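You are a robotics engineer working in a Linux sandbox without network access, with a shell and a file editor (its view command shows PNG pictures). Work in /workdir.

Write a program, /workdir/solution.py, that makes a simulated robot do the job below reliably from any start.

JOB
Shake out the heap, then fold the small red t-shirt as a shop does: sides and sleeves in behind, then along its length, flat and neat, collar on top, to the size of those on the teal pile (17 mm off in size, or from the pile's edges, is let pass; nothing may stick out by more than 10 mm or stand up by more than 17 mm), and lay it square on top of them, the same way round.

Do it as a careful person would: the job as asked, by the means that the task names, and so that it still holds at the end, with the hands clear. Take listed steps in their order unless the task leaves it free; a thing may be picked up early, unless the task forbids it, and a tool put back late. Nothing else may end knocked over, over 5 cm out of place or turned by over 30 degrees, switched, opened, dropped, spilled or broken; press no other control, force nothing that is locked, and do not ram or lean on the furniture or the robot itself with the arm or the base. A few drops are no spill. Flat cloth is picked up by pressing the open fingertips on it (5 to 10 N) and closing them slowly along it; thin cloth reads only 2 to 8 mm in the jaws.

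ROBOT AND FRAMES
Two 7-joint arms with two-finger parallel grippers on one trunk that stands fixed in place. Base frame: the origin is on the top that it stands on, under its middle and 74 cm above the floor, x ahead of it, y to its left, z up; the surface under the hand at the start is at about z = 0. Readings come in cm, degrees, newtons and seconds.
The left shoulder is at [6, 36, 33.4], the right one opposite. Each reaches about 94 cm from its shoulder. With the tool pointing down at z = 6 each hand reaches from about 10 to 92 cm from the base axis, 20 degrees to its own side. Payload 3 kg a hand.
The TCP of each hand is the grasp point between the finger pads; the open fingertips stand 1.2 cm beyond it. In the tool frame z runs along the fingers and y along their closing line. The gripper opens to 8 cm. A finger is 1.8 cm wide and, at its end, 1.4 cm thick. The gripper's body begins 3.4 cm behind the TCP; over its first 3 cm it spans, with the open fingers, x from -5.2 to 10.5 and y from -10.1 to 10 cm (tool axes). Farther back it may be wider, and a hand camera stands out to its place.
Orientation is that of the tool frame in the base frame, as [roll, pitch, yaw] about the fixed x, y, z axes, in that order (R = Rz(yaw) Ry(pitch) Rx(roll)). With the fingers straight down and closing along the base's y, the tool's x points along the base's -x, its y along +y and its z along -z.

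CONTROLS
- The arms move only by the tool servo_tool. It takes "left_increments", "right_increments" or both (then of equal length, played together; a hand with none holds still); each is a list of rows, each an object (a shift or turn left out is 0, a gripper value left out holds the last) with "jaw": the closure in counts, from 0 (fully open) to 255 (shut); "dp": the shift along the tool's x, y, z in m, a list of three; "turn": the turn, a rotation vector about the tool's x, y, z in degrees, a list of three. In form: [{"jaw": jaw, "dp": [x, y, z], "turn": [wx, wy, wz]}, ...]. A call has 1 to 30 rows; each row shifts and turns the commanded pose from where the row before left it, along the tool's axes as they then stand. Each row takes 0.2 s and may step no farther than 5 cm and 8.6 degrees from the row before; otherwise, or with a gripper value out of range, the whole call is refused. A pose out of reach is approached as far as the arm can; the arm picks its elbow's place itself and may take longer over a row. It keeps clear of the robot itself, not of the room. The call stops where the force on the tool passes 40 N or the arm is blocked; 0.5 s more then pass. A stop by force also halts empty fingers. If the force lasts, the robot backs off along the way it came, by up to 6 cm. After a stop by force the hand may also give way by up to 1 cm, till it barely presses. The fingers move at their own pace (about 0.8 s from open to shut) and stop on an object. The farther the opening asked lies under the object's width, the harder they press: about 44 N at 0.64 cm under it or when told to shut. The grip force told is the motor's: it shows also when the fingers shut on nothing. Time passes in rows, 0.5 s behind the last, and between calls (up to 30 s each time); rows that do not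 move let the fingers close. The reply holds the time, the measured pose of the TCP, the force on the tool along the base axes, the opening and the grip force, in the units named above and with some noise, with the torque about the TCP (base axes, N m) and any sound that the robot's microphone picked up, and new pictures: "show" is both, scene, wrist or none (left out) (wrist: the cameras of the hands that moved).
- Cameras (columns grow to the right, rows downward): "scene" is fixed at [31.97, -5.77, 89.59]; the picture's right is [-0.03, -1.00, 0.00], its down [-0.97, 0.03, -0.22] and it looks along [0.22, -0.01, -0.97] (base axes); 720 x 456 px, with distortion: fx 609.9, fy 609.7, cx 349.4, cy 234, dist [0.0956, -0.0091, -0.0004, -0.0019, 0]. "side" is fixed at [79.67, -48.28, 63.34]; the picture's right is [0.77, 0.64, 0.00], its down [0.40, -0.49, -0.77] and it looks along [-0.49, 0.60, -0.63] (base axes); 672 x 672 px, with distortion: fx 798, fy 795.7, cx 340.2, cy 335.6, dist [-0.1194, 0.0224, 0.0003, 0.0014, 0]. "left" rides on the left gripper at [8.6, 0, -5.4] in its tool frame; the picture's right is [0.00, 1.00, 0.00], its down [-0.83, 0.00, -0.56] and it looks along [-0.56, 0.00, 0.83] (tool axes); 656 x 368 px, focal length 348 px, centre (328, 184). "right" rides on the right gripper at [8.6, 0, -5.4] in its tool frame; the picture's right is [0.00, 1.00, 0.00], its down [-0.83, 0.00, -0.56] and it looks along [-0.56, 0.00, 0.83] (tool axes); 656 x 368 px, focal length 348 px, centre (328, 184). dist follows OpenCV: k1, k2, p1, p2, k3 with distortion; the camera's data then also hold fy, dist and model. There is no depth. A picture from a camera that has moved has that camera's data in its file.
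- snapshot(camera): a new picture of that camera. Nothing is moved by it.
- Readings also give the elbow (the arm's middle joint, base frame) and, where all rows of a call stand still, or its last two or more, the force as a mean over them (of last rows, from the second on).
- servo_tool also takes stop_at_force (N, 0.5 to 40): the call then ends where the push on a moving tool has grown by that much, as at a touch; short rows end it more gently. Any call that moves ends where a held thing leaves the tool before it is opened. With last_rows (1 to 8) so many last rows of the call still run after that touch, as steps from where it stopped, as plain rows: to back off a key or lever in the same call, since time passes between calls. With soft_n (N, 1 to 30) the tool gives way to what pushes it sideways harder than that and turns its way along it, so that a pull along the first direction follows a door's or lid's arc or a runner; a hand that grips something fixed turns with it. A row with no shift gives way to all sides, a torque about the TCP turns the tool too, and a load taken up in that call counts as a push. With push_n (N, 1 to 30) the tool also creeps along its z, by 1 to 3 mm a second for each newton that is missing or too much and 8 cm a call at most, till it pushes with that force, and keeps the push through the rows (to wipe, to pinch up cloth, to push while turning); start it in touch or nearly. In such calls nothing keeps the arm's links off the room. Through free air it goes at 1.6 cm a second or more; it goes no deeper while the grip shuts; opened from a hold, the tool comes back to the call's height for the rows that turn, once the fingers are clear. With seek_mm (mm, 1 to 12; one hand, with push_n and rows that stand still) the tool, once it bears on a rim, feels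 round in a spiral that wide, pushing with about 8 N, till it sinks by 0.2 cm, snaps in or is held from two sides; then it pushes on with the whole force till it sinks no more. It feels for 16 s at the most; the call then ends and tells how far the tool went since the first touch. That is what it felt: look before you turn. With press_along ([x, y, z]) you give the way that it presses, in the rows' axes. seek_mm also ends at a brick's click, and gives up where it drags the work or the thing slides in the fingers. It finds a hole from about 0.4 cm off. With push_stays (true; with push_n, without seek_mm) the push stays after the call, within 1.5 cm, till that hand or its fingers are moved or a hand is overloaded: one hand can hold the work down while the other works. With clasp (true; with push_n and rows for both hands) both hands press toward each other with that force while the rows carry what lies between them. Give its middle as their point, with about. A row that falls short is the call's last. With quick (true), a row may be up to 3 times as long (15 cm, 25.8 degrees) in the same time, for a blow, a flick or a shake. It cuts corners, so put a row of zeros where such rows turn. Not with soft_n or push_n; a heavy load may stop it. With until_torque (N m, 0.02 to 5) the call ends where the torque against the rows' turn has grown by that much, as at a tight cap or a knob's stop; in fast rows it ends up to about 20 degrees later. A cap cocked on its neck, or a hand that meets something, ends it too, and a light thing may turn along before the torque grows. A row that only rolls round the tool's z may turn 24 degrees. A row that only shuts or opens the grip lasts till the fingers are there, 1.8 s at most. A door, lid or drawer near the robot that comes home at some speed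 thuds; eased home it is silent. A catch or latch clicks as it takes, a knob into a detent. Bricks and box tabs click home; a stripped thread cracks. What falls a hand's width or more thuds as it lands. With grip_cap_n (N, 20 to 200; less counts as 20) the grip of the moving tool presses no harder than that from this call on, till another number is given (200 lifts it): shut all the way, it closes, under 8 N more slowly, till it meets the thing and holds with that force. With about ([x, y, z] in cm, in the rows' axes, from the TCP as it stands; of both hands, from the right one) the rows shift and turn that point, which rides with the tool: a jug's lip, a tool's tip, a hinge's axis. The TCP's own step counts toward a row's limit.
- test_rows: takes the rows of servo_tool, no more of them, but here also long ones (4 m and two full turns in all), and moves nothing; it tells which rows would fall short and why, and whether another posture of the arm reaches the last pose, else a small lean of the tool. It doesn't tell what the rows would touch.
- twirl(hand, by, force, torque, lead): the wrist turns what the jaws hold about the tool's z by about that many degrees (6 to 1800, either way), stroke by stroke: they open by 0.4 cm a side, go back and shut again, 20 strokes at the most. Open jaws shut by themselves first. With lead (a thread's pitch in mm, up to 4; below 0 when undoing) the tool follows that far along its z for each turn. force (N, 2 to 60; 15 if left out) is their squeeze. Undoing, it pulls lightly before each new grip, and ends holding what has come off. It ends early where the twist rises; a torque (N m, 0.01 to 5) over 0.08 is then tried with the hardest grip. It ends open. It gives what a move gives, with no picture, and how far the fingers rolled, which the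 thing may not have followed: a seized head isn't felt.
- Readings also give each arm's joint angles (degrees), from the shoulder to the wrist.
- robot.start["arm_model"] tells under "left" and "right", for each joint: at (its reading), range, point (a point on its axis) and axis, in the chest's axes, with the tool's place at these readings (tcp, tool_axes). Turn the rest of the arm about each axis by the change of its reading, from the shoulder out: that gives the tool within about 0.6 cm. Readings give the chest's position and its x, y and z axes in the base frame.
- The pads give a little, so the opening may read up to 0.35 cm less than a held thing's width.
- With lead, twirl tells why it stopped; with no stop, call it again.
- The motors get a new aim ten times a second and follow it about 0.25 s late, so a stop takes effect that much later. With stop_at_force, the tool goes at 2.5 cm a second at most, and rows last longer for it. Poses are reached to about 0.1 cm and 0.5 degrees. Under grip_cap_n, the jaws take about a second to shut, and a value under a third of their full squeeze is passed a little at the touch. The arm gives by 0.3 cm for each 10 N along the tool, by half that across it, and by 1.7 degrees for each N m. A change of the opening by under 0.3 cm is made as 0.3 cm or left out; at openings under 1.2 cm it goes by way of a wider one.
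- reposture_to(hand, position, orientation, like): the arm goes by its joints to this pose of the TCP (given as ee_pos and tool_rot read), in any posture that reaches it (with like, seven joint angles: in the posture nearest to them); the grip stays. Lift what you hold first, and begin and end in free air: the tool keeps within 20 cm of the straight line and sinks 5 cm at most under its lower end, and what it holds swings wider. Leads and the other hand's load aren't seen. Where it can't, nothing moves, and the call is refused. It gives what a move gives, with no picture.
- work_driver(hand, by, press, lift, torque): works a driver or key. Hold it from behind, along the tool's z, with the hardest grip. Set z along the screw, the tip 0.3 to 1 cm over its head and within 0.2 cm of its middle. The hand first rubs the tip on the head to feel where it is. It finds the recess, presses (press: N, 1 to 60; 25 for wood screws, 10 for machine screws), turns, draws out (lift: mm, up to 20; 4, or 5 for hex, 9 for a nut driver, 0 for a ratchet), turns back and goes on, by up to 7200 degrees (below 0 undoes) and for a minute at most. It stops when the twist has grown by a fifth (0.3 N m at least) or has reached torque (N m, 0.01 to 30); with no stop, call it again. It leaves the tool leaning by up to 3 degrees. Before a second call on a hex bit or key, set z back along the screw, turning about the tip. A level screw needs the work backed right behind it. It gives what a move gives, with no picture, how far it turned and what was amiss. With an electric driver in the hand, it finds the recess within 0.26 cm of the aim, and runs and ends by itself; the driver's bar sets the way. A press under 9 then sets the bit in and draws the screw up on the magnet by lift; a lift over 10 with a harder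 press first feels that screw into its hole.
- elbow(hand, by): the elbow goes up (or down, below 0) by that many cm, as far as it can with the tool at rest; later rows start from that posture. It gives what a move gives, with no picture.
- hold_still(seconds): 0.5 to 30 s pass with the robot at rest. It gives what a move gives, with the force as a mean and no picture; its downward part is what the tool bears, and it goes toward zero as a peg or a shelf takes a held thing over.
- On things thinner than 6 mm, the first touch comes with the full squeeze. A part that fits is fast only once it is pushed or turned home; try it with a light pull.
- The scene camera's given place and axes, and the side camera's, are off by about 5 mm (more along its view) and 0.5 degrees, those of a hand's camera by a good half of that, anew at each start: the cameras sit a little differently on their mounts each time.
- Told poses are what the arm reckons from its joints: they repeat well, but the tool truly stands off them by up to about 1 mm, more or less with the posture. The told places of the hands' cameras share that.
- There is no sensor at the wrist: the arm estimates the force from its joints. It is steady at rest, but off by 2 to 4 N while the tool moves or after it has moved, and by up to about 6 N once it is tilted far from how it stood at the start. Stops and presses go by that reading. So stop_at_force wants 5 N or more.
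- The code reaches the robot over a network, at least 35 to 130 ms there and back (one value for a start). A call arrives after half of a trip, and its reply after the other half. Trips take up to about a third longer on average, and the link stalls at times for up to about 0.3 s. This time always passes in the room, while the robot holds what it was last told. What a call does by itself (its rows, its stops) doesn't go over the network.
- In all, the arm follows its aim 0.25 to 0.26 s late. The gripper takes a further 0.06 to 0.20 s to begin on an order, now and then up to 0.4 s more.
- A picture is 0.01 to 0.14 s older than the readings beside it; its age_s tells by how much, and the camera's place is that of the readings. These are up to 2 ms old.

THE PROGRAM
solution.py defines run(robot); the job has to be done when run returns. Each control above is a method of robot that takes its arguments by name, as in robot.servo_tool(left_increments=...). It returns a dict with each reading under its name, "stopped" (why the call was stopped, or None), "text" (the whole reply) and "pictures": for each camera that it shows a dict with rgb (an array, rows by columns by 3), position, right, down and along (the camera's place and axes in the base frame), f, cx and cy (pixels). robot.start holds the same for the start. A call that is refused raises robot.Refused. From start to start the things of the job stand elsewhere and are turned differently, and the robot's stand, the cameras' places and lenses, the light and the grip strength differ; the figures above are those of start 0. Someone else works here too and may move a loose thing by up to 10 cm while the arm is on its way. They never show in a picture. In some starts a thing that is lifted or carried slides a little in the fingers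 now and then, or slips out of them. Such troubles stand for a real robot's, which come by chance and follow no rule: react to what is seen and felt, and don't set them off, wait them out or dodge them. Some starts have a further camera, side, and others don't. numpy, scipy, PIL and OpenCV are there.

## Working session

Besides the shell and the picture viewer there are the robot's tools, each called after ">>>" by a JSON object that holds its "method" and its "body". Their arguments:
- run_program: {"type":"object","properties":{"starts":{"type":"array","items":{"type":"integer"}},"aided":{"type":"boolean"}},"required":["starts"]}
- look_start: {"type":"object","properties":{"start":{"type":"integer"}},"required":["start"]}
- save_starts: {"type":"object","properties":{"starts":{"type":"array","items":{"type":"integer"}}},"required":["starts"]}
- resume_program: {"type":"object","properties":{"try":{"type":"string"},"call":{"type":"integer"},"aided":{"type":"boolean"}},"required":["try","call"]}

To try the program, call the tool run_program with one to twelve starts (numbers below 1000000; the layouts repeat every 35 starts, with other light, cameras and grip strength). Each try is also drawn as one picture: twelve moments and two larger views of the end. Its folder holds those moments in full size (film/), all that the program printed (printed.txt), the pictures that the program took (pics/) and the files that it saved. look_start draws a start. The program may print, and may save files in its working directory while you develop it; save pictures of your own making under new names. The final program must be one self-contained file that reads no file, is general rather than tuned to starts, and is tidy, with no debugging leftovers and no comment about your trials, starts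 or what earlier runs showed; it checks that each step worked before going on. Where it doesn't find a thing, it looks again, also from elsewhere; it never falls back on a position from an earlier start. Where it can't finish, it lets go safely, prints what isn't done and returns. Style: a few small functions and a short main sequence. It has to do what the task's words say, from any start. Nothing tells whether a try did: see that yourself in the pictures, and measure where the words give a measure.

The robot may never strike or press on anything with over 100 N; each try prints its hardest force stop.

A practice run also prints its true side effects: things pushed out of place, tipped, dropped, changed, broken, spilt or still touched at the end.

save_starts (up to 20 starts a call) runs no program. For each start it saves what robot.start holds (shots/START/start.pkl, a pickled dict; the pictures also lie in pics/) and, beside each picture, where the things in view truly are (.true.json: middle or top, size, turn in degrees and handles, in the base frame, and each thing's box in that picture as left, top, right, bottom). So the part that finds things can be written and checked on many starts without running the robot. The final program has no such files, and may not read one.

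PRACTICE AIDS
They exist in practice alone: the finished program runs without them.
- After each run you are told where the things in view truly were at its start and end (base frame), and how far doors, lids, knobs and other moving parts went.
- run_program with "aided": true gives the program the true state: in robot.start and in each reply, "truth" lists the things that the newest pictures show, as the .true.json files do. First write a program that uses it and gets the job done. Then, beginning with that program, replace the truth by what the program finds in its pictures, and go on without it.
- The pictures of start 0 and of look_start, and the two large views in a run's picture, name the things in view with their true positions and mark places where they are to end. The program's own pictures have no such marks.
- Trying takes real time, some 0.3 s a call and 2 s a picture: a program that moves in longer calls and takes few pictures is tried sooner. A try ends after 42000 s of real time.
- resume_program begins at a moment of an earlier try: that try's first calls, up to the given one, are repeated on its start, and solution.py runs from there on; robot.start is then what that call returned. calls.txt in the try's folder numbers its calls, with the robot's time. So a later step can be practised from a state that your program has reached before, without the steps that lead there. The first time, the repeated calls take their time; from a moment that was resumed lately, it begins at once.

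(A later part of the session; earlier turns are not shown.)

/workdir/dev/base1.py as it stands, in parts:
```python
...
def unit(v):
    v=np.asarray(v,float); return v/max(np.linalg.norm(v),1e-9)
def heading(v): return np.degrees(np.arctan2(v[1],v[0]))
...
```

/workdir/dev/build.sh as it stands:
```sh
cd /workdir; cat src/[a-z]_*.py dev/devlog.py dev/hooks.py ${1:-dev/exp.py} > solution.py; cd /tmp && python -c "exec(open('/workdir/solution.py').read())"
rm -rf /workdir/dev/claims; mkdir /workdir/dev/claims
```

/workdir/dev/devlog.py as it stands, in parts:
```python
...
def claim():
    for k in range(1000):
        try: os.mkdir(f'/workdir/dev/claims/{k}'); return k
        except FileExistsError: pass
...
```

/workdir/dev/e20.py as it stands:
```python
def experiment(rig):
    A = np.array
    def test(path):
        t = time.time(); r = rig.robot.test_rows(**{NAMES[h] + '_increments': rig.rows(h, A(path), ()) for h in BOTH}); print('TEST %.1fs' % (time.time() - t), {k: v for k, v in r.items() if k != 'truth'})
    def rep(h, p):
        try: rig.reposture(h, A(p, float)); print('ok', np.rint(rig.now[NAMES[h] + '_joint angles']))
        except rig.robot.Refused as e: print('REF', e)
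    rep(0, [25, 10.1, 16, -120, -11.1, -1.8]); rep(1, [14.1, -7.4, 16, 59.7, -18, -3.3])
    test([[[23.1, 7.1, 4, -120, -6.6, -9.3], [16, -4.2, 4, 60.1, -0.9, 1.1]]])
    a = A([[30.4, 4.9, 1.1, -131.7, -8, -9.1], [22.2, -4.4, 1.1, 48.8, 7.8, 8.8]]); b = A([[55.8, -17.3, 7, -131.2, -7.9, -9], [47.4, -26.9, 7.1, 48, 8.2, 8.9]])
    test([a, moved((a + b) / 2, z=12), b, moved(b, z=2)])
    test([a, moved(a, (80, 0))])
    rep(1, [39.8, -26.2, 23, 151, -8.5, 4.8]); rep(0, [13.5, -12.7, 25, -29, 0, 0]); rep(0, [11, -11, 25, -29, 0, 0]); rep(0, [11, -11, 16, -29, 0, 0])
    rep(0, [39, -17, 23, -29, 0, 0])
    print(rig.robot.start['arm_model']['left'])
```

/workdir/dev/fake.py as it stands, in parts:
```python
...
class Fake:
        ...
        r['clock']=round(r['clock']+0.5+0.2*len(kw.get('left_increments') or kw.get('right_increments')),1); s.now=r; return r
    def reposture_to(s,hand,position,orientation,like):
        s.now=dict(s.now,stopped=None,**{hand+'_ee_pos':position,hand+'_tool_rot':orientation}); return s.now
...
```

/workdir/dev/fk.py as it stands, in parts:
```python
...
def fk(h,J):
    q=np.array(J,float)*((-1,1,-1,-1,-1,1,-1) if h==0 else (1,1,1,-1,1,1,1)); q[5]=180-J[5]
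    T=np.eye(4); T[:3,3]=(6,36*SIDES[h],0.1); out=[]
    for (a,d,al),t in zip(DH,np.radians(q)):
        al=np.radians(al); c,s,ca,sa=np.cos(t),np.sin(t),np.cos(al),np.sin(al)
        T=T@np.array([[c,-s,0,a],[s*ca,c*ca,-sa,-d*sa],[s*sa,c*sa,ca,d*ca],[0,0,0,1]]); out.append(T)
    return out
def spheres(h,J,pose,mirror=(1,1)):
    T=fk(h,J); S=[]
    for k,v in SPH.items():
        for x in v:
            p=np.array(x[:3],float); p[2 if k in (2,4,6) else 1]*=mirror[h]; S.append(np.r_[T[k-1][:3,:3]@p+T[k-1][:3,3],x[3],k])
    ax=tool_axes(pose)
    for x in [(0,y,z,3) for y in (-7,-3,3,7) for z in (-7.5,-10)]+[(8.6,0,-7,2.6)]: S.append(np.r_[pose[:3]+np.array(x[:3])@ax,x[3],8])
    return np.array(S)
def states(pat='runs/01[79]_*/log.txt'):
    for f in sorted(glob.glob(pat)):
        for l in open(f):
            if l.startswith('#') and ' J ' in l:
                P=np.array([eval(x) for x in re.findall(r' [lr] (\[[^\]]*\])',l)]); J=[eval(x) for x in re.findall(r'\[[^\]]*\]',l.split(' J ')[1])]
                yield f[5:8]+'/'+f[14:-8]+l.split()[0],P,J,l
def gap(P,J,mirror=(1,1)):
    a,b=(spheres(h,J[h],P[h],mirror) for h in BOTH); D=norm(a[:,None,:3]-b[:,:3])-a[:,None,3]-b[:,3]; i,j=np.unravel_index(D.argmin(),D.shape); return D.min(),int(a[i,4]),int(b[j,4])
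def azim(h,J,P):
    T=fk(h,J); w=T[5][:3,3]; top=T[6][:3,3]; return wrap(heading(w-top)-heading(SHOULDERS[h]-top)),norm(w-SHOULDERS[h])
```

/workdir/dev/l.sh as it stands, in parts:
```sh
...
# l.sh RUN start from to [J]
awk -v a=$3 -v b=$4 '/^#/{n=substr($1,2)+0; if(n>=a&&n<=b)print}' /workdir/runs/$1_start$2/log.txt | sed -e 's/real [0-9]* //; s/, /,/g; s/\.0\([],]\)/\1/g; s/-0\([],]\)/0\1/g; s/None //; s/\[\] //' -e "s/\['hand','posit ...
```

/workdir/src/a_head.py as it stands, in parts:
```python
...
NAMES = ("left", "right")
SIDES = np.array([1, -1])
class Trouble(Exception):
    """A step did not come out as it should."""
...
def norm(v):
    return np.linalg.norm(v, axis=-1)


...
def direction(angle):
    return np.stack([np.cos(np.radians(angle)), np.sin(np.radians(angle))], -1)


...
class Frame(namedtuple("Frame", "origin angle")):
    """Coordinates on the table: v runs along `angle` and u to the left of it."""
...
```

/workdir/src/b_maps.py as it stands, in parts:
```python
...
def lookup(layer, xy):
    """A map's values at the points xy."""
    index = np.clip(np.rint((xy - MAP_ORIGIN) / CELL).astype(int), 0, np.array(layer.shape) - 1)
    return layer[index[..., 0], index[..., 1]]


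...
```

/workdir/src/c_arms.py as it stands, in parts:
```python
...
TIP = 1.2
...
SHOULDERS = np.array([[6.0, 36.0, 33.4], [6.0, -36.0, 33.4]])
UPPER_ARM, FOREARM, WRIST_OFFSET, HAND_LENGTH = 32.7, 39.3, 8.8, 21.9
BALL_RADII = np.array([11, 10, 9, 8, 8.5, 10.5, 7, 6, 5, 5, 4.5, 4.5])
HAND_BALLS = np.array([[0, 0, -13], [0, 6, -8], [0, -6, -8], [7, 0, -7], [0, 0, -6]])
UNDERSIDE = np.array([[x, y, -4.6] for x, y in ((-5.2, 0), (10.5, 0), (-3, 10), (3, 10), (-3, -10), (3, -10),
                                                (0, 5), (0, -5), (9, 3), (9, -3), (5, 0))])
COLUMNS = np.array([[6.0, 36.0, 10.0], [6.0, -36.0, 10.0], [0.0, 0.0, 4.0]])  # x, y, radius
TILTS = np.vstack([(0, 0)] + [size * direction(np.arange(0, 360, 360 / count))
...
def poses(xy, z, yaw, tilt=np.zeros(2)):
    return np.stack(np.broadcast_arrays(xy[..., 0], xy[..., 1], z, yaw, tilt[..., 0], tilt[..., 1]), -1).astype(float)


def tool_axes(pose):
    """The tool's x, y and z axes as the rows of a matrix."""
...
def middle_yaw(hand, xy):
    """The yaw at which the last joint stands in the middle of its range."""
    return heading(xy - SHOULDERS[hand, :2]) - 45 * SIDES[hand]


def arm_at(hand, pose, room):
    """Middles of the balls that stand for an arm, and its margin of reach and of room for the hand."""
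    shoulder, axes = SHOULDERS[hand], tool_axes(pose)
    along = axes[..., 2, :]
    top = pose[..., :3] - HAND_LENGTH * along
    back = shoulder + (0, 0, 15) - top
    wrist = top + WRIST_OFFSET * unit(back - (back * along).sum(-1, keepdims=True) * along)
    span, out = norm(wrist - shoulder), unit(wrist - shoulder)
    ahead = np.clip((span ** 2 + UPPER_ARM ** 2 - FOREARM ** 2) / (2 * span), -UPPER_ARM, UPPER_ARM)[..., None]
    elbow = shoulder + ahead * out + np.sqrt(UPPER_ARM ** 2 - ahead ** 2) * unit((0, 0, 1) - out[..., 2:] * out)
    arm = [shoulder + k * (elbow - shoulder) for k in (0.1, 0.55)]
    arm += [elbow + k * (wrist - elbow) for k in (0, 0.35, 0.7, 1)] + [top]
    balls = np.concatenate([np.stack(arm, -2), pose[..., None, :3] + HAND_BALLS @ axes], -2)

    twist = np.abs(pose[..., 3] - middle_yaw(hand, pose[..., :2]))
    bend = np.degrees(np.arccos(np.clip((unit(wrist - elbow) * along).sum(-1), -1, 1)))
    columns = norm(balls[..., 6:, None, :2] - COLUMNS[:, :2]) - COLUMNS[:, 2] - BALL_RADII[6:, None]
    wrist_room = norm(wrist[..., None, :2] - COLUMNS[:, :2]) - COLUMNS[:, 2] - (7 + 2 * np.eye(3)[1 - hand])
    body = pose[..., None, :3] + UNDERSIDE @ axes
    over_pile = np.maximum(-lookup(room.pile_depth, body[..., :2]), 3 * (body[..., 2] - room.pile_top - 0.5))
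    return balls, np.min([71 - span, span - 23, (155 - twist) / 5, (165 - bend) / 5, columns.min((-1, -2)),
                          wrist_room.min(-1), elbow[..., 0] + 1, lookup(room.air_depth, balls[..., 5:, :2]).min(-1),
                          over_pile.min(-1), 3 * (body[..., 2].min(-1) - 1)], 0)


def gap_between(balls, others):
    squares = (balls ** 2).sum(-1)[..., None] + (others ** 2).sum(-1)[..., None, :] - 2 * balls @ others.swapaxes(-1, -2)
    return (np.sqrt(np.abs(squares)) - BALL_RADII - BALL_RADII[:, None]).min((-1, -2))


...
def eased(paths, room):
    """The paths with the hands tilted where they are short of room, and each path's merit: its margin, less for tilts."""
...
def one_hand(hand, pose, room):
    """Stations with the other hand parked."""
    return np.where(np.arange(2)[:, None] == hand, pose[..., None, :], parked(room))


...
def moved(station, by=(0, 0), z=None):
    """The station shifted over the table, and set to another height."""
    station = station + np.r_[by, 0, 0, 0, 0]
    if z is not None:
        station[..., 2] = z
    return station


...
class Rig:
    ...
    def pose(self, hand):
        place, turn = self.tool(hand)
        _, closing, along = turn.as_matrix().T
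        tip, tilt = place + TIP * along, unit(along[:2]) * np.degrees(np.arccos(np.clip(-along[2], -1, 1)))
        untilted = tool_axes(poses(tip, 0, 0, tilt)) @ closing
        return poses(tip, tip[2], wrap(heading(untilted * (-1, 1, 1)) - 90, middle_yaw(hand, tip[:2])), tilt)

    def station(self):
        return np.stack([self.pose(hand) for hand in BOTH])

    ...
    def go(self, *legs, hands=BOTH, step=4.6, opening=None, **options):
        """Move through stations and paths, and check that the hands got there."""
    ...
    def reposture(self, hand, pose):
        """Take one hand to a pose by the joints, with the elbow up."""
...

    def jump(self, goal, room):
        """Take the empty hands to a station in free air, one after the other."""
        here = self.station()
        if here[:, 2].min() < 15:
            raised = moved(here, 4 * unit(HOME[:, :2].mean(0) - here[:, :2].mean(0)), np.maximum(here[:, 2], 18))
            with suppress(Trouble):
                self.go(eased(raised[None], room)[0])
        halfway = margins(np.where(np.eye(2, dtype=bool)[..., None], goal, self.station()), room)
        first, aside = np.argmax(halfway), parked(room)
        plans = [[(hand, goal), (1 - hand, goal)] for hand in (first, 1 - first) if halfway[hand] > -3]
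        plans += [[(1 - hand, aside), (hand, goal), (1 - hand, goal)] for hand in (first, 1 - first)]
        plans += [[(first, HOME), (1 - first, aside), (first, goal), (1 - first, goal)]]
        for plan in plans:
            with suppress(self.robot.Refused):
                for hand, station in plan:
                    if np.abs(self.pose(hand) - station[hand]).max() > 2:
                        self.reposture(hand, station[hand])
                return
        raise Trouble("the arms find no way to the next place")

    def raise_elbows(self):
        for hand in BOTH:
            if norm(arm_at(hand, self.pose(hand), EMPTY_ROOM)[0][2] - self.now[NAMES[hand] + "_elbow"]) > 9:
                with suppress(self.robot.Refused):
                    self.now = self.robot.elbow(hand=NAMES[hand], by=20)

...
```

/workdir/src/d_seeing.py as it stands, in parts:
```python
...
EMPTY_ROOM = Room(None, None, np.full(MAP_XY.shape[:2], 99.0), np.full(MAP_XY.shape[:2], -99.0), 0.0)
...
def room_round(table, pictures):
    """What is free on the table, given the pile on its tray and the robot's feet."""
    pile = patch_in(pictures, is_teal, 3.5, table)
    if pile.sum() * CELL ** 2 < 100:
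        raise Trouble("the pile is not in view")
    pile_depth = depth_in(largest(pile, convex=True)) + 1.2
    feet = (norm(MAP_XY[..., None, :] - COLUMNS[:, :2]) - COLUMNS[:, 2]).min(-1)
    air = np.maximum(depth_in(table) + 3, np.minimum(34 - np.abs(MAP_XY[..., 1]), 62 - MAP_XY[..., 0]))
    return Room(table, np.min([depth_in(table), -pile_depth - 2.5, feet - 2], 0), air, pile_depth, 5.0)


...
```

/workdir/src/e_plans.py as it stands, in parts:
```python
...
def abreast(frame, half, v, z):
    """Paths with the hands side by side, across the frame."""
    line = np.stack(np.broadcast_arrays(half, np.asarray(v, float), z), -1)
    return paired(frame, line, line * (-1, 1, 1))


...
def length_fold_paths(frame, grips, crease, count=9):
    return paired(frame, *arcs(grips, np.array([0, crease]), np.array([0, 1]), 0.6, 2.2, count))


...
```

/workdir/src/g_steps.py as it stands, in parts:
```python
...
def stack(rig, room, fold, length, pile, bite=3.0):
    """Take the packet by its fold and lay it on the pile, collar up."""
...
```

View /workdir/viz/a.jpg

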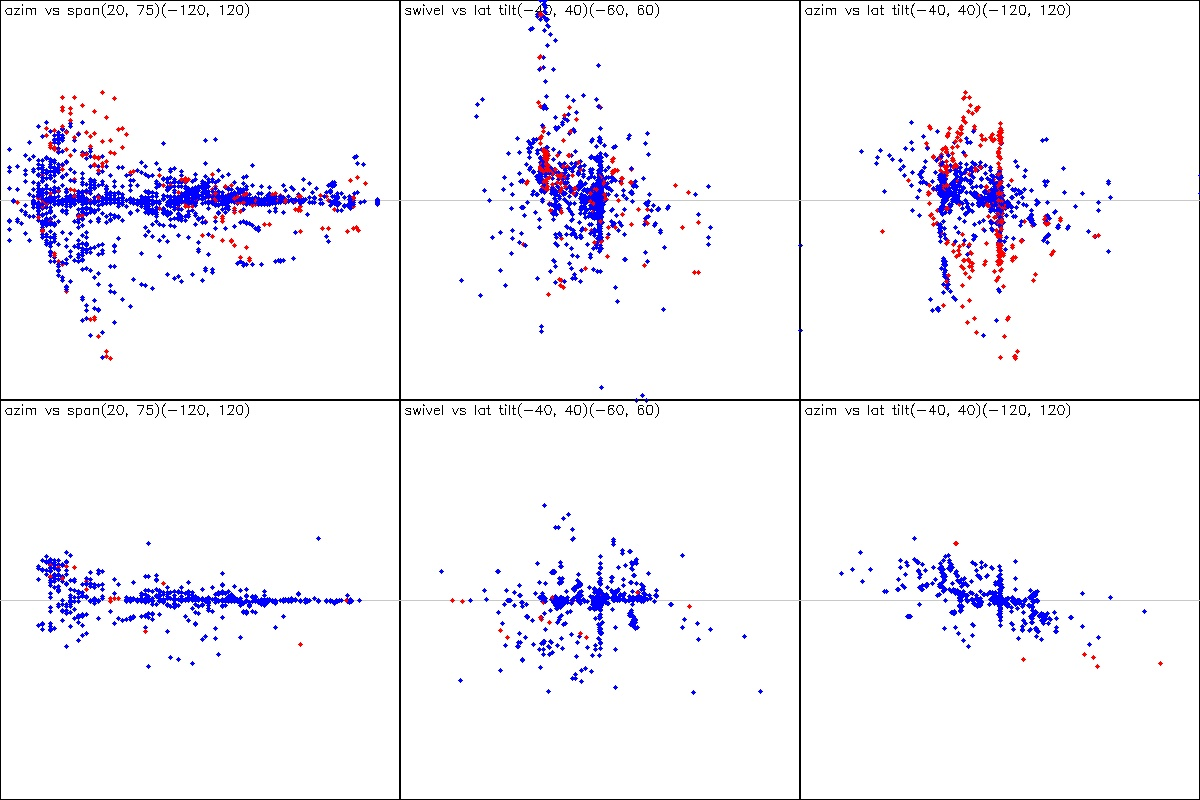

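```bash
cd /workdir; grep -H 'force on' runs/019_*/log.txt | grep '#' | sed -e 's/real [0-9]* //; s/, /,/g; s/\.0\([],]\)/\1/g' | cut -c9-330; python - <<'E'
s=open('/workdir/src/c_arms.py').read()
a=s.index('BALL_RADII ='); b=s.index('UNDERSIDE =')
s=s[:a]+'''# The balls that stand for an arm. Three places and a radius each: for the upper arm along it, out of the elbow's
# crook and sideways; for the forearm likewise from the wrist back; for the hand in the tool's axes.
UPPER_BALLS = np.array([[0, 0, 6, 7], [0, 0, -6, 7], [15, 4, 0, 7.5], [32.7, 0, 5.5, 6.5], [32.7, 0, -5.5, 6.5]])
FORE_BALLS = np.array([[30, 6.3, 0, 6.5], [21, 4.5, 1.5, 7], [13, 2.8, 7.5, 3.7], [7, 1.5, 9, 3.3], [0, 0, 8, 5], [0, 0, 1, 5]])
HAND_BALLS = np.array([[0, 0, -25.4, 5], [0, 0, -20.5, 4.8], [0, 0, -14.5, 4.8], [0, 6.8, -8.5, 3.8], [0, -6.8, -8.5, 3.8],
                       [8, 0, -7, 3.2], [0, 0, -7.5, 4.5]])
BALL_RADII = np.concatenate([UPPER_BALLS, FORE_BALLS, HAND_BALLS])[:, 3]
'''+s[b:]
s=s.replace("[[6.0, 36.0, 10.0], [6.0, -36.0, 10.0], [0.0, 0.0, 4.0]]","[[6.0, 36.0, 7.5], [6.0, -36.0, 7.5], [0.0, 0.0, 3.0]]")
a=s.index('def arm_at'); b=s.index('def gap_between')
s=s[:a]+'''def square_to(axis, way):
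    """The unit vector at right angles to an axis that is nearest to the given way."""
    return unit(way - (way * axis).sum(-1, keepdims=True) * axis)


def arm_at(hand, pose, room):
    """Middles of the balls that stand for an arm, and its margin of reach and of room for the hand."""
    shoulder, axes = SHOULDERS[hand], tool_axes(pose)
    along = axes[..., 2, :]
    top = pose[..., :3] - HAND_LENGTH * along
    offset = square_to(along, shoulder + (0, 0, 15) - top)
    wrist = top + WRIST_OFFSET * offset
    span, out = norm(wrist - shoulder), unit(wrist - shoulder)
    ahead = np.clip((span ** 2 + UPPER_ARM ** 2 - FOREARM ** 2) / (2 * span * UPPER_ARM), -1, 0.99)[..., None]
    upper = ahead * out + np.sqrt(1 - ahead ** 2) * square_to(out, np.array([0, 0, 1]))
    elbow = shoulder + UPPER_ARM * upper
    fore = unit(elbow - wrist)
    upper_axes = np.stack([upper, square_to(upper, -out), unit(np.cross(upper, out))], -2)
    fore_axes = np.stack([fore, square_to(fore, out), SIDES[hand] * np.cross(offset, along)], -2)
    balls = np.concatenate([shoulder + UPPER_BALLS[:, :3] @ upper_axes, wrist[..., None, :] + FORE_BALLS[:, :3] @ fore_axes,
                            pose[..., None, :3] + HAND_BALLS[:, :3] @ axes], -2)

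    twist = np.abs(pose[..., 3] - middle_yaw(hand, pose[..., :2]))
    bend = np.degrees(np.arccos(np.clip(-(fore * along).sum(-1), -1, 1)))
    columns = norm(balls[..., 9:, None, :2] - COLUMNS[:, :2]) - COLUMNS[:, 2] - BALL_RADII[9:, None]
    body = pose[..., None, :3] + UNDERSIDE @ axes
    over_pile = np.maximum(-lookup(room.pile_depth, body[..., :2]), 3 * (body[..., 2] - room.pile_top - 0.5))
    return balls, np.min([71 - span, span - 23, (155 - twist) / 5, (165 - bend) / 5, columns.min((-1, -2)),
                          elbow[..., 0] + 1, lookup(room.air_depth, balls[..., 10:, :2]).min(-1),
                          over_pile.min(-1), 4 * (body[..., 2].min(-1) - 0.8)], 0)


'''+s[b:]
s=s.replace("EMPTY_ROOM)[0][2] -","EMPTY_ROOM)[0][3:5].mean(0) -")
open('/workdir/src/c_arms.py','w').write(s)
s=open('/workdir/src/d_seeing.py').read()
s=s.replace("feet - 2]","feet - 4]")
open('/workdir/src/d_seeing.py','w').write(s)
E
cat > dev/t20.py <<'E'
exec(open('/workdir/dev/fk.py').read())
R=[]
for n,P,J,l in states():
    g=gap(P,J,(-1,1))[0]; A=[arm_at(h,P[h],EMPTY_ROOM) for h in BOTH]
    S=[spheres(h,J[h],P[h],(-1,1)) for h in BOTH]; col=np.min([(norm(s[s[:,4]>=5][:,None,:2]-COLUMNS[:,:2])-s[s[:,4]>=5][:,3:4]).min(0)[[h,1-h,2]] for h,s in enumerate(S)],0)
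    R.append((float(gap_between(A[0][0],A[1][0])),g,float(A[0][1]),float(A[1][1]),*col,n,'BLOCK' if 'near' in l else 'rep' if 'repos' in l else ''))
X=np.array([r[:7] for r in R]); m=(X[:,1]<8)
print('nominal-actual',np.percentile(X[m,0]-X[m,1],(1,10,50,90,99)),'columns',np.percentile(X[:,4:],(0,0.3,1),axis=0))
R.sort()
for i,r in enumerate(R):
    if i<12 or r[-1]=='BLOCK': print(i,np.array(r[:4]),*r[7:])
R.sort(key=lambda r:r[1]-r[0])
print([(r[7],round(r[0],1),round(float(r[1]),1)) for r in R if r[1]<1.5][:8])
for P in ([[13.5,-12.7,25,-29,0,0],[39.8,-26.2,23,151,-8.5,4.8]],[[11,-11,25,-29,0,0],[39.8,-26.2,23,151,-8.5,4.8]],[[21,8.6,4,-123.2,-8.5,-10.5],[14.1,-2.7,4,56.8,-3,-2.7]],[[19,-21,5,-42.4,5.1,-12.5],[28.6,-29.7,5,137.4,-19.3,17.6]]):
    A=[arm_at(h,np.array(P[h],float),EMPTY_ROOM) for h in BOTH]; print(np.array([gap_between(A[0][0],A[1][0]),A[0][1],A[1][1]]))
E
python dev/t20.py
```

```text
_start35/log.txt:#38 clk 80.9 l [35.1,8,47,-49.9,-4.8,5.8] F[0.9,-2.6,1] g0.21 r [61,-23,46.9,129.9,-0.8,0.4] F[-2.2,2.2,0.5] g0.21 stopped in row 22 (right hand): the force on the tool change ['stop_at_force'] 26 servo J [54,-23,-8,119,-4,92,-3] [5,1,8,95,0,85,-117] E [4,41,66] [15,-34,65]
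_start36/log.txt:#38 clk 74.8 l [49.7,10.6,47,-70.4,0,-0.1] F[1.8,-2.9,0.3] g0.41 r [64.2,-29.7,47,110,-0.2,0.5] F[-2.9,3.5,-1.1] g0.23 stopped in row 24 (left hand): the force on the tool changed ['stop_at_force'] 25 servo J [34,-10,-3,108,0,82,-40] [7,5,-1,90,1,85,-104] E [8,35,66] [17,-35,64]
_start36/log.txt:#63 clk 116.9 l [62.3,-7.7,47,-120.2,4.9,-9] F[0,-2.3,1] g0.23 r [47.7,-32.9,47.1,60.2,-4.7,8.8] F[0.5,2.8,-3] g0.29 stopped in row 5 (left hand): the force on the tool changed  ['stop_at_force'] 5 servo J [24,26,18,65,-4,81,-80] [1,-22,-1,119,8,88,-61] E [24,25,59] [2,-36,66]
_start36/log.txt:#110 clk 233.6 l [13.4,-11.9,0.4,-30.4,-4.1,2.7] F[0.7,0.4,2.1] g1.01 r [35.8,-34.6,0.3,150,-4.2,2.9] F[-0.2,-0.4,5.3] g0.9 stopped in row 8 (right hand): the force on the tool passed  ['push_n','grip_cap_n'] 13 servo J [87,29,-4,135,17,20,36] [-11,16,10,167,-3,1,-148] E [8,14,57] [22,-38,61]
_start37/log.txt:#38 clk 78.5 l [27,-8.9,47,-60.3,0.4,-0.6] F[-0.8,-0.1,0.8] g0.32 r [43.1,-36.8,47,120.3,-18.6,11.7] F[0.8,-0.4,-0.7] g0.16 stopped in row 13 (right hand): the force on the tool change ['stop_at_force'] 26 servo J [44,-13,19,110,4,81,1] [0,-20,-6,116,8,104,-125] E [4,34,66] [3,-37,66]
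_start37/log.txt:#63 clk 125.5 l [62.3,-7.7,47,-119.9,5.1,-8.8] F[-0.3,-0.5,-0.5] g0.27 r [47.8,-32.9,47.1,60.2,-4.7,8.4] F[0.4,-1.7,-1.3] g0.27 stopped in row 3 (right hand): the force on the tool changed ['stop_at_force'] 3 servo J [41,25,-6,65,7,81,-85] [-9,-22,8,119,11,88,-63] E [22,23,59] [2,-34,66]
_start40/log.txt:#38 clk 79.0 l [44,-2.4,47,-60.1,0.7,-1.3] F[0.1,1.5,-0.4] g0.38 r [57.3,-25.2,47,119.8,-0.8,1.5] F[0.2,-1.1,-3.4] g0.26 stopped in row 8 (right hand): the force on the tool changed ['stop_at_force'] 26 servo J [6,-6,37,103,4,81,-18] [13,-6,-2,104,2,83,-109] E [9,31,66] [10,-35,66]
_start42/log.txt:#39 clk 80.4 l [20.9,15.4,47,-9.7,12.6,19.6] F[2.2,-1.1,1.6] g0.4 r [60.3,8.4,46.9,169.9,4.7,6.1] F[-3.1,-0.4,-0.2] g0.27 stopped in row 23 (left hand): the force on the tool changed ['stop_at_force'] 27 servo J [57,-48,9,137,-14,101,52] [27,24,17,66,-6,83,-128] E [-5,50,61] [23,-25,59]
_start42/log.txt:#116 clk 265.2 l [11.2,-10.8,0.4,-30,-11.7,7.1] F[-0.1,-0.5,-0.4] g0.29 r [32.4,-33,0.6,150.3,-17.4,10.2] F[-2.5,-0.2,-0.4] g0.26 stopped in row 10 (right hand): the force on the tool passed ['push_n','grip_cap_n'] 13 servo J [76,28,6,134,17,28,36] [-32,16,30,165,5,19,-157] E [11,14,57] [21,-41,62]
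_start43/log.txt:#38 clk 76.5 l [60.4,12.2,47,-100.1,0,-0.4] F[-0.8,-3.6,-0.9] g0.37 r [53.3,-28.5,47,79.9,-0.1,0.2] F[1.5,3.1,-0.2] g0.31 stopped in row 23 (right hand): the force on the tool change ['stop_at_force'] 26 servo J [26,6,-3,89,1,85,-77] [12,-15,-3,113,0,82,-70] E [17,31,64] [6,-36,66]
_start46/log.txt:#38 clk 82.0 l [39.8,8.1,47,-70,-0.1,-0.1] F[1.5,-3.7,0.6] g0.17 r [54.3,-32.2,47,110.1,-0.3,-0.1] F[-1.4,1.9,-0.5] g0.23 stopped in row 24 (left hand): the force on the tool changed ['stop_at_force'] 25 servo J [41,-22,-1,120,0,82,-30] [-28,-16,28,111,7,83,-112] E [3,39,66] [7,-32,66]
_start49/log.txt:#38 clk 79.2 l [46.2,6.9,47,-70,0.1,-0.9] F[-0.3,-2.4,-1] g0.44 r [59.8,-29.8,47,109.9,7.1,-0.4] F[-1.5,2.7,0] g0.26 stopped in row 22 (left hand): the force on the tool changed ['stop_at_force'] 27 servo J [53,-13,-16,110,-3,81,-32] [16,-9,-8,108,-3,74,-102] E [8,37,66] [10,-36,66]
_start52/log.txt:#38 clk 76.0 l [42.6,2,47,-69.9,-0.2,-0.4] F[0.7,-2,0.3] g0.38 r [56.5,-36,47,110.2,-0.2,0.5] F[0.3,1.9,-1.6] g0.2 stopped in row 22 (right hand): the force on the tool change ['stop_at_force'] 26 servo J [39,-11,3,109,1,82,-28] [-1,-10,1,108,1,82,-110] E [7,34,66] [9,-36,66]
_start59/log.txt:#38 clk 76.1 l [24.9,-6.8,47,-50,0.2,-0.2] F[2,-3.1,-1.6] g0.35 r [52.2,-39.5,47,130.2,-1.1,-0.3] F[-3.2,5.2,-2.5] g0.23 stopped in row 25 (right hand): the force on the tool change ['stop_at_force'] 26 servo J [53,-17,11,115,3,82,13] [-24,-18,16,114,4,84,-139] E [4,36,66] [5,-33,66]
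_start59/log.txt:#90 clk 197.8 l [35.3,10.3,0.3,-41.5,-0.2,-0.1] F[0.8,0,2.5] g0.23 r [62.3,-3.7,0.3,138.4,-0.1,-0.1] F[-2,1,-0.9] g0.27 stopped in row 13 (left hand): the force on the tool passed  ['push_n','grip_cap_n'] 13 servo J [37,21,2,154,-8,4,6] [28,45,2,102,-3,33,-107] E [21,24,60] [31,-22,50]
_start59/log.txt:#104 clk 233.1 l [16.8,-10.2,0.3,-41.9,0.1,0.2] F[-0.3,1.1,1.3] g0.27 r [33.9,-35.6,0.4,138.2,-10.1,9.3] F[-0.5,3.6,16.2] g0.2 stopped in row 11 (right hand): the force on the tool passed ['push_n','grip_cap_n'] 13 servo J [77,27,0,139,0,14,35] [-10,14,12,165,33,12,-169] E [11,15,58] [22,-37,62]
_start61/log.txt:#38 clk 76.3 l [31.5,-0.9,47,-50,0,-0.4] F[3.3,-2,-0.1] g0.38 r [59.3,-34.2,47,130.2,-0.5,0.1] F[-2.9,4,-0.2] g0.19 stopped in row 24 (right hand): the force on the tool change ['stop_at_force'] 25 servo J [49,-20,6,118,2,82,4] [5,-5,-3,102,0,83,-128] E [3,38,66] [12,-36,66]
_start63/log.txt:#38 clk 87.5 l [49.5,3.4,46.9,-69.9,0.2,-0] F[1.4,-4.1,-0.4] g0.36 r [64.4,-37.4,46.9,109.8,0.1,0] F[-2.5,3.2,-0.4] g0.24 stopped in row 25 (left hand): the force on the tool changed ['stop_at_force'] 25 servo J [18,-4,18,101,1,83,-34] [-6,4,5,91,0,84,-111] E [11,32,65] [17,-36,64]
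nominal-actual [-3.5 -1.3 -0.2  3.2  6.8] columns [[-4.8  9.1 -2.2]
 [-1.7 11.8 -0.7]
 [-0.  12.9  0.6]]
0 [-1.   0.1 16.3 13.7] 017/5#32 
1 [-0.5 -0.3  5.7  4.1] 017/18#81 
2 [-0.5  0.3  6.7  5.8] 017/5#33 
3 [-0.  -0.2  2.7  2.4] 017/18#80 
4 [ 0.1 -0.1 19.8  6.1] 019/52#100 
5 [ 0.4  1.2 17.5  4. ] 019/52#98 
6 [ 0.5  0.5 18.4  3. ] 019/52#99 
7 [ 0.5  2.6 10.3 15.1] 017/16#31 rep
8 [ 0.6  1.  19.7  5.5] 017/29#81 
9 [0.8 1.4 5.5 4. ] 017/3#91 
10 [ 0.8  0.8  7.4 13.5] 019/40#34 
11 [ 0.8  0.8  7.4 13.5] 019/40#35 
258 [4.9 1.2 7.  7.7] 019/59#121 BLOCK
340 [5.6 0.5 0.9 2.3] 019/63#128 BLOCK
372 [5.9 0.5 1.4 2. ] 019/36#146 BLOCK
444 [ 6.4  0.2 13.1  2.7] 019/46#181 BLOCK
[('019/61#145', 7.4, 0.5), ('019/61#144', 7.6, 0.8), ('019/61#146', 7.7, 1.0), ('019/46#156', 7.4, 0.9), ('019/61#147', 7.4, 1.1), ('019/46#181', 6.4, 0.2), ('019/46#180', 6.4, 0.2), ('019/61#148', 7.5, 1.3)]
[ 1.9 -1.3  2.5]
[ 2.7 -4.3  2.5]
[ 4.5 -0.4  1.4]
[ 6.5  2.8 -0.7]
```

```bash
cd /workdir; python - <<'E'
s=open('/workdir/src/c_arms.py').read()
a=s.index('    def reposture'); b=s.index('    def jump')
s=s[:a]+'''    def reposture(self, hand, pose, splay=(0, 0)):
        """Take one hand to a pose by the joints, with the elbow up; `splay` turns the elbow and the wrist outward."""
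        axes, bearing = tool_axes(pose), heading(pose[:2] - SHOULDERS[hand, :2])
        like = np.array([-SIDES[hand] * bearing, 0, 0, 125, 0, 55, SIDES[hand] * (pose[3] - bearing)])
        self.now = self.robot.reposture_to(
            hand=NAMES[hand], position=(pose[:3] - TIP * axes[2]).tolist(),
            orientation=Rotation.from_matrix(axes.T).as_euler("xyz", degrees=True).tolist(),
            like=(like + splay @ np.array([(-1, 0.6, 1, 0, 0, 0, 0), (0, 0, 0, 0, -1, 0, 1)])).tolist())
        if self.now["stopped"]:
            raise Trouble("a move was cut short: %s" % self.now["stopped"])

'''+s[b:]
open('/workdir/src/c_arms.py','w').write(s)
fk=open('/workdir/dev/fk.py').read().split('\n',1)[1]
open('/workdir/dev/e21.py','w').write(fk+'''
def experiment(rig):
    global facing_hands
    k = claim(); x, y, ang = [(25, 0, -40), (22, 0, -30), (18, 0, -30), (25, -25, 45), (30, -22, 20), (25, -3, -20)][k % 6]; tilt = (0, 8)[k // 6]
    print((x, y, ang), tilt)
    def facing_hands(left, right, left_z, right_z, turn):
        inward = tilt * np.ones(left.shape[:-1])[..., None] * direction(turn - 90)
        return np.stack(np.broadcast_arrays(poses(left, left_z, turn - 90, inward), poses(right, right_z, turn + 90, -inward)), -2)
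    heap = np.array([t for t in rig.robot.truth if 'red' in t['name']][0]['centre'][:2])
    p = poses(np.array([heap + (0, 13), heap + (0, 13), (54, -45), (54, -45)]), np.array([18, 1, 1, 18]), 90)
    rig.jump(one_hand(1, p[0], EMPTY_ROOM), EMPTY_ROOM); rig.go(one_hand(1, p, EMPTY_ROOM), hands=(1,), opening=5)
    frame = Frame(np.array([x, y], float), ang)
    def rec():
        J = [rig.now[n + '_joint angles'] for n in NAMES]; P = rig.station()
        print('%.0f(%.0f,%.0f)' % (gap(P, J, (-1, 1))[0], *[-SIDES[h] * azim(h, J[h], P)[0] / 10 for h in BOTH]), end=' ')
    for splay in ((0, 0), (30, 40), (50, 80)):
        print('\\n', splay, end=' ')
        for path in (length_fold_paths(frame, np.array([(6.8, 2.4), (-6.8, 2.4)]), 19.3)[0][:-1], abreast(frame, 6.8, 23 + 19 * np.array([0, 0.1, 0.5]), (1.5, 5, 14))[0]):
            try:
                above = moved(path[0], z=17); above[:, :2] += 4 * unit(above[:, :2] - above[::-1, :2])
                rig.jump(eased(above[None], EMPTY_ROOM)[0][0], EMPTY_ROOM)
                if splay[0]:
                    for h in BOTH: rig.reposture(h, moved(above, z=7)[h], splay)
                rig.go(moved(path[0], z=4), moved(path[0], z=1.2), opening=2); rec()
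                for part in (path[1:5], path[5:]):
                    if len(part): rig.go(part, step=2); rec()
            except (Trouble, rig.robot.Refused) as e: print('X', str(e).split(';')[0][-22:], end=' '); rec()
            print('|', end=' ')
''')
E
sh dev/build.sh dev/e21.py; python dev/fake.py 11; rm -rf dev/claims/*
```

```text
(25, 0, -40) 0

 (0, 0) 8(-0,-0) 8(-0,-0) 8(-0,-0) | 8(-0,-0) 8(-0,-0) | 
 (30, 40) 8(-0,-0) 8(-0,-0) 8(-0,-0) | 8(-0,-0) 8(-0,-0) | 
 (50, 80) 8(-0,-0) 8(-0,-0) 8(-0,-0) | 8(-0,-0) 8(-0,-0) | 
```

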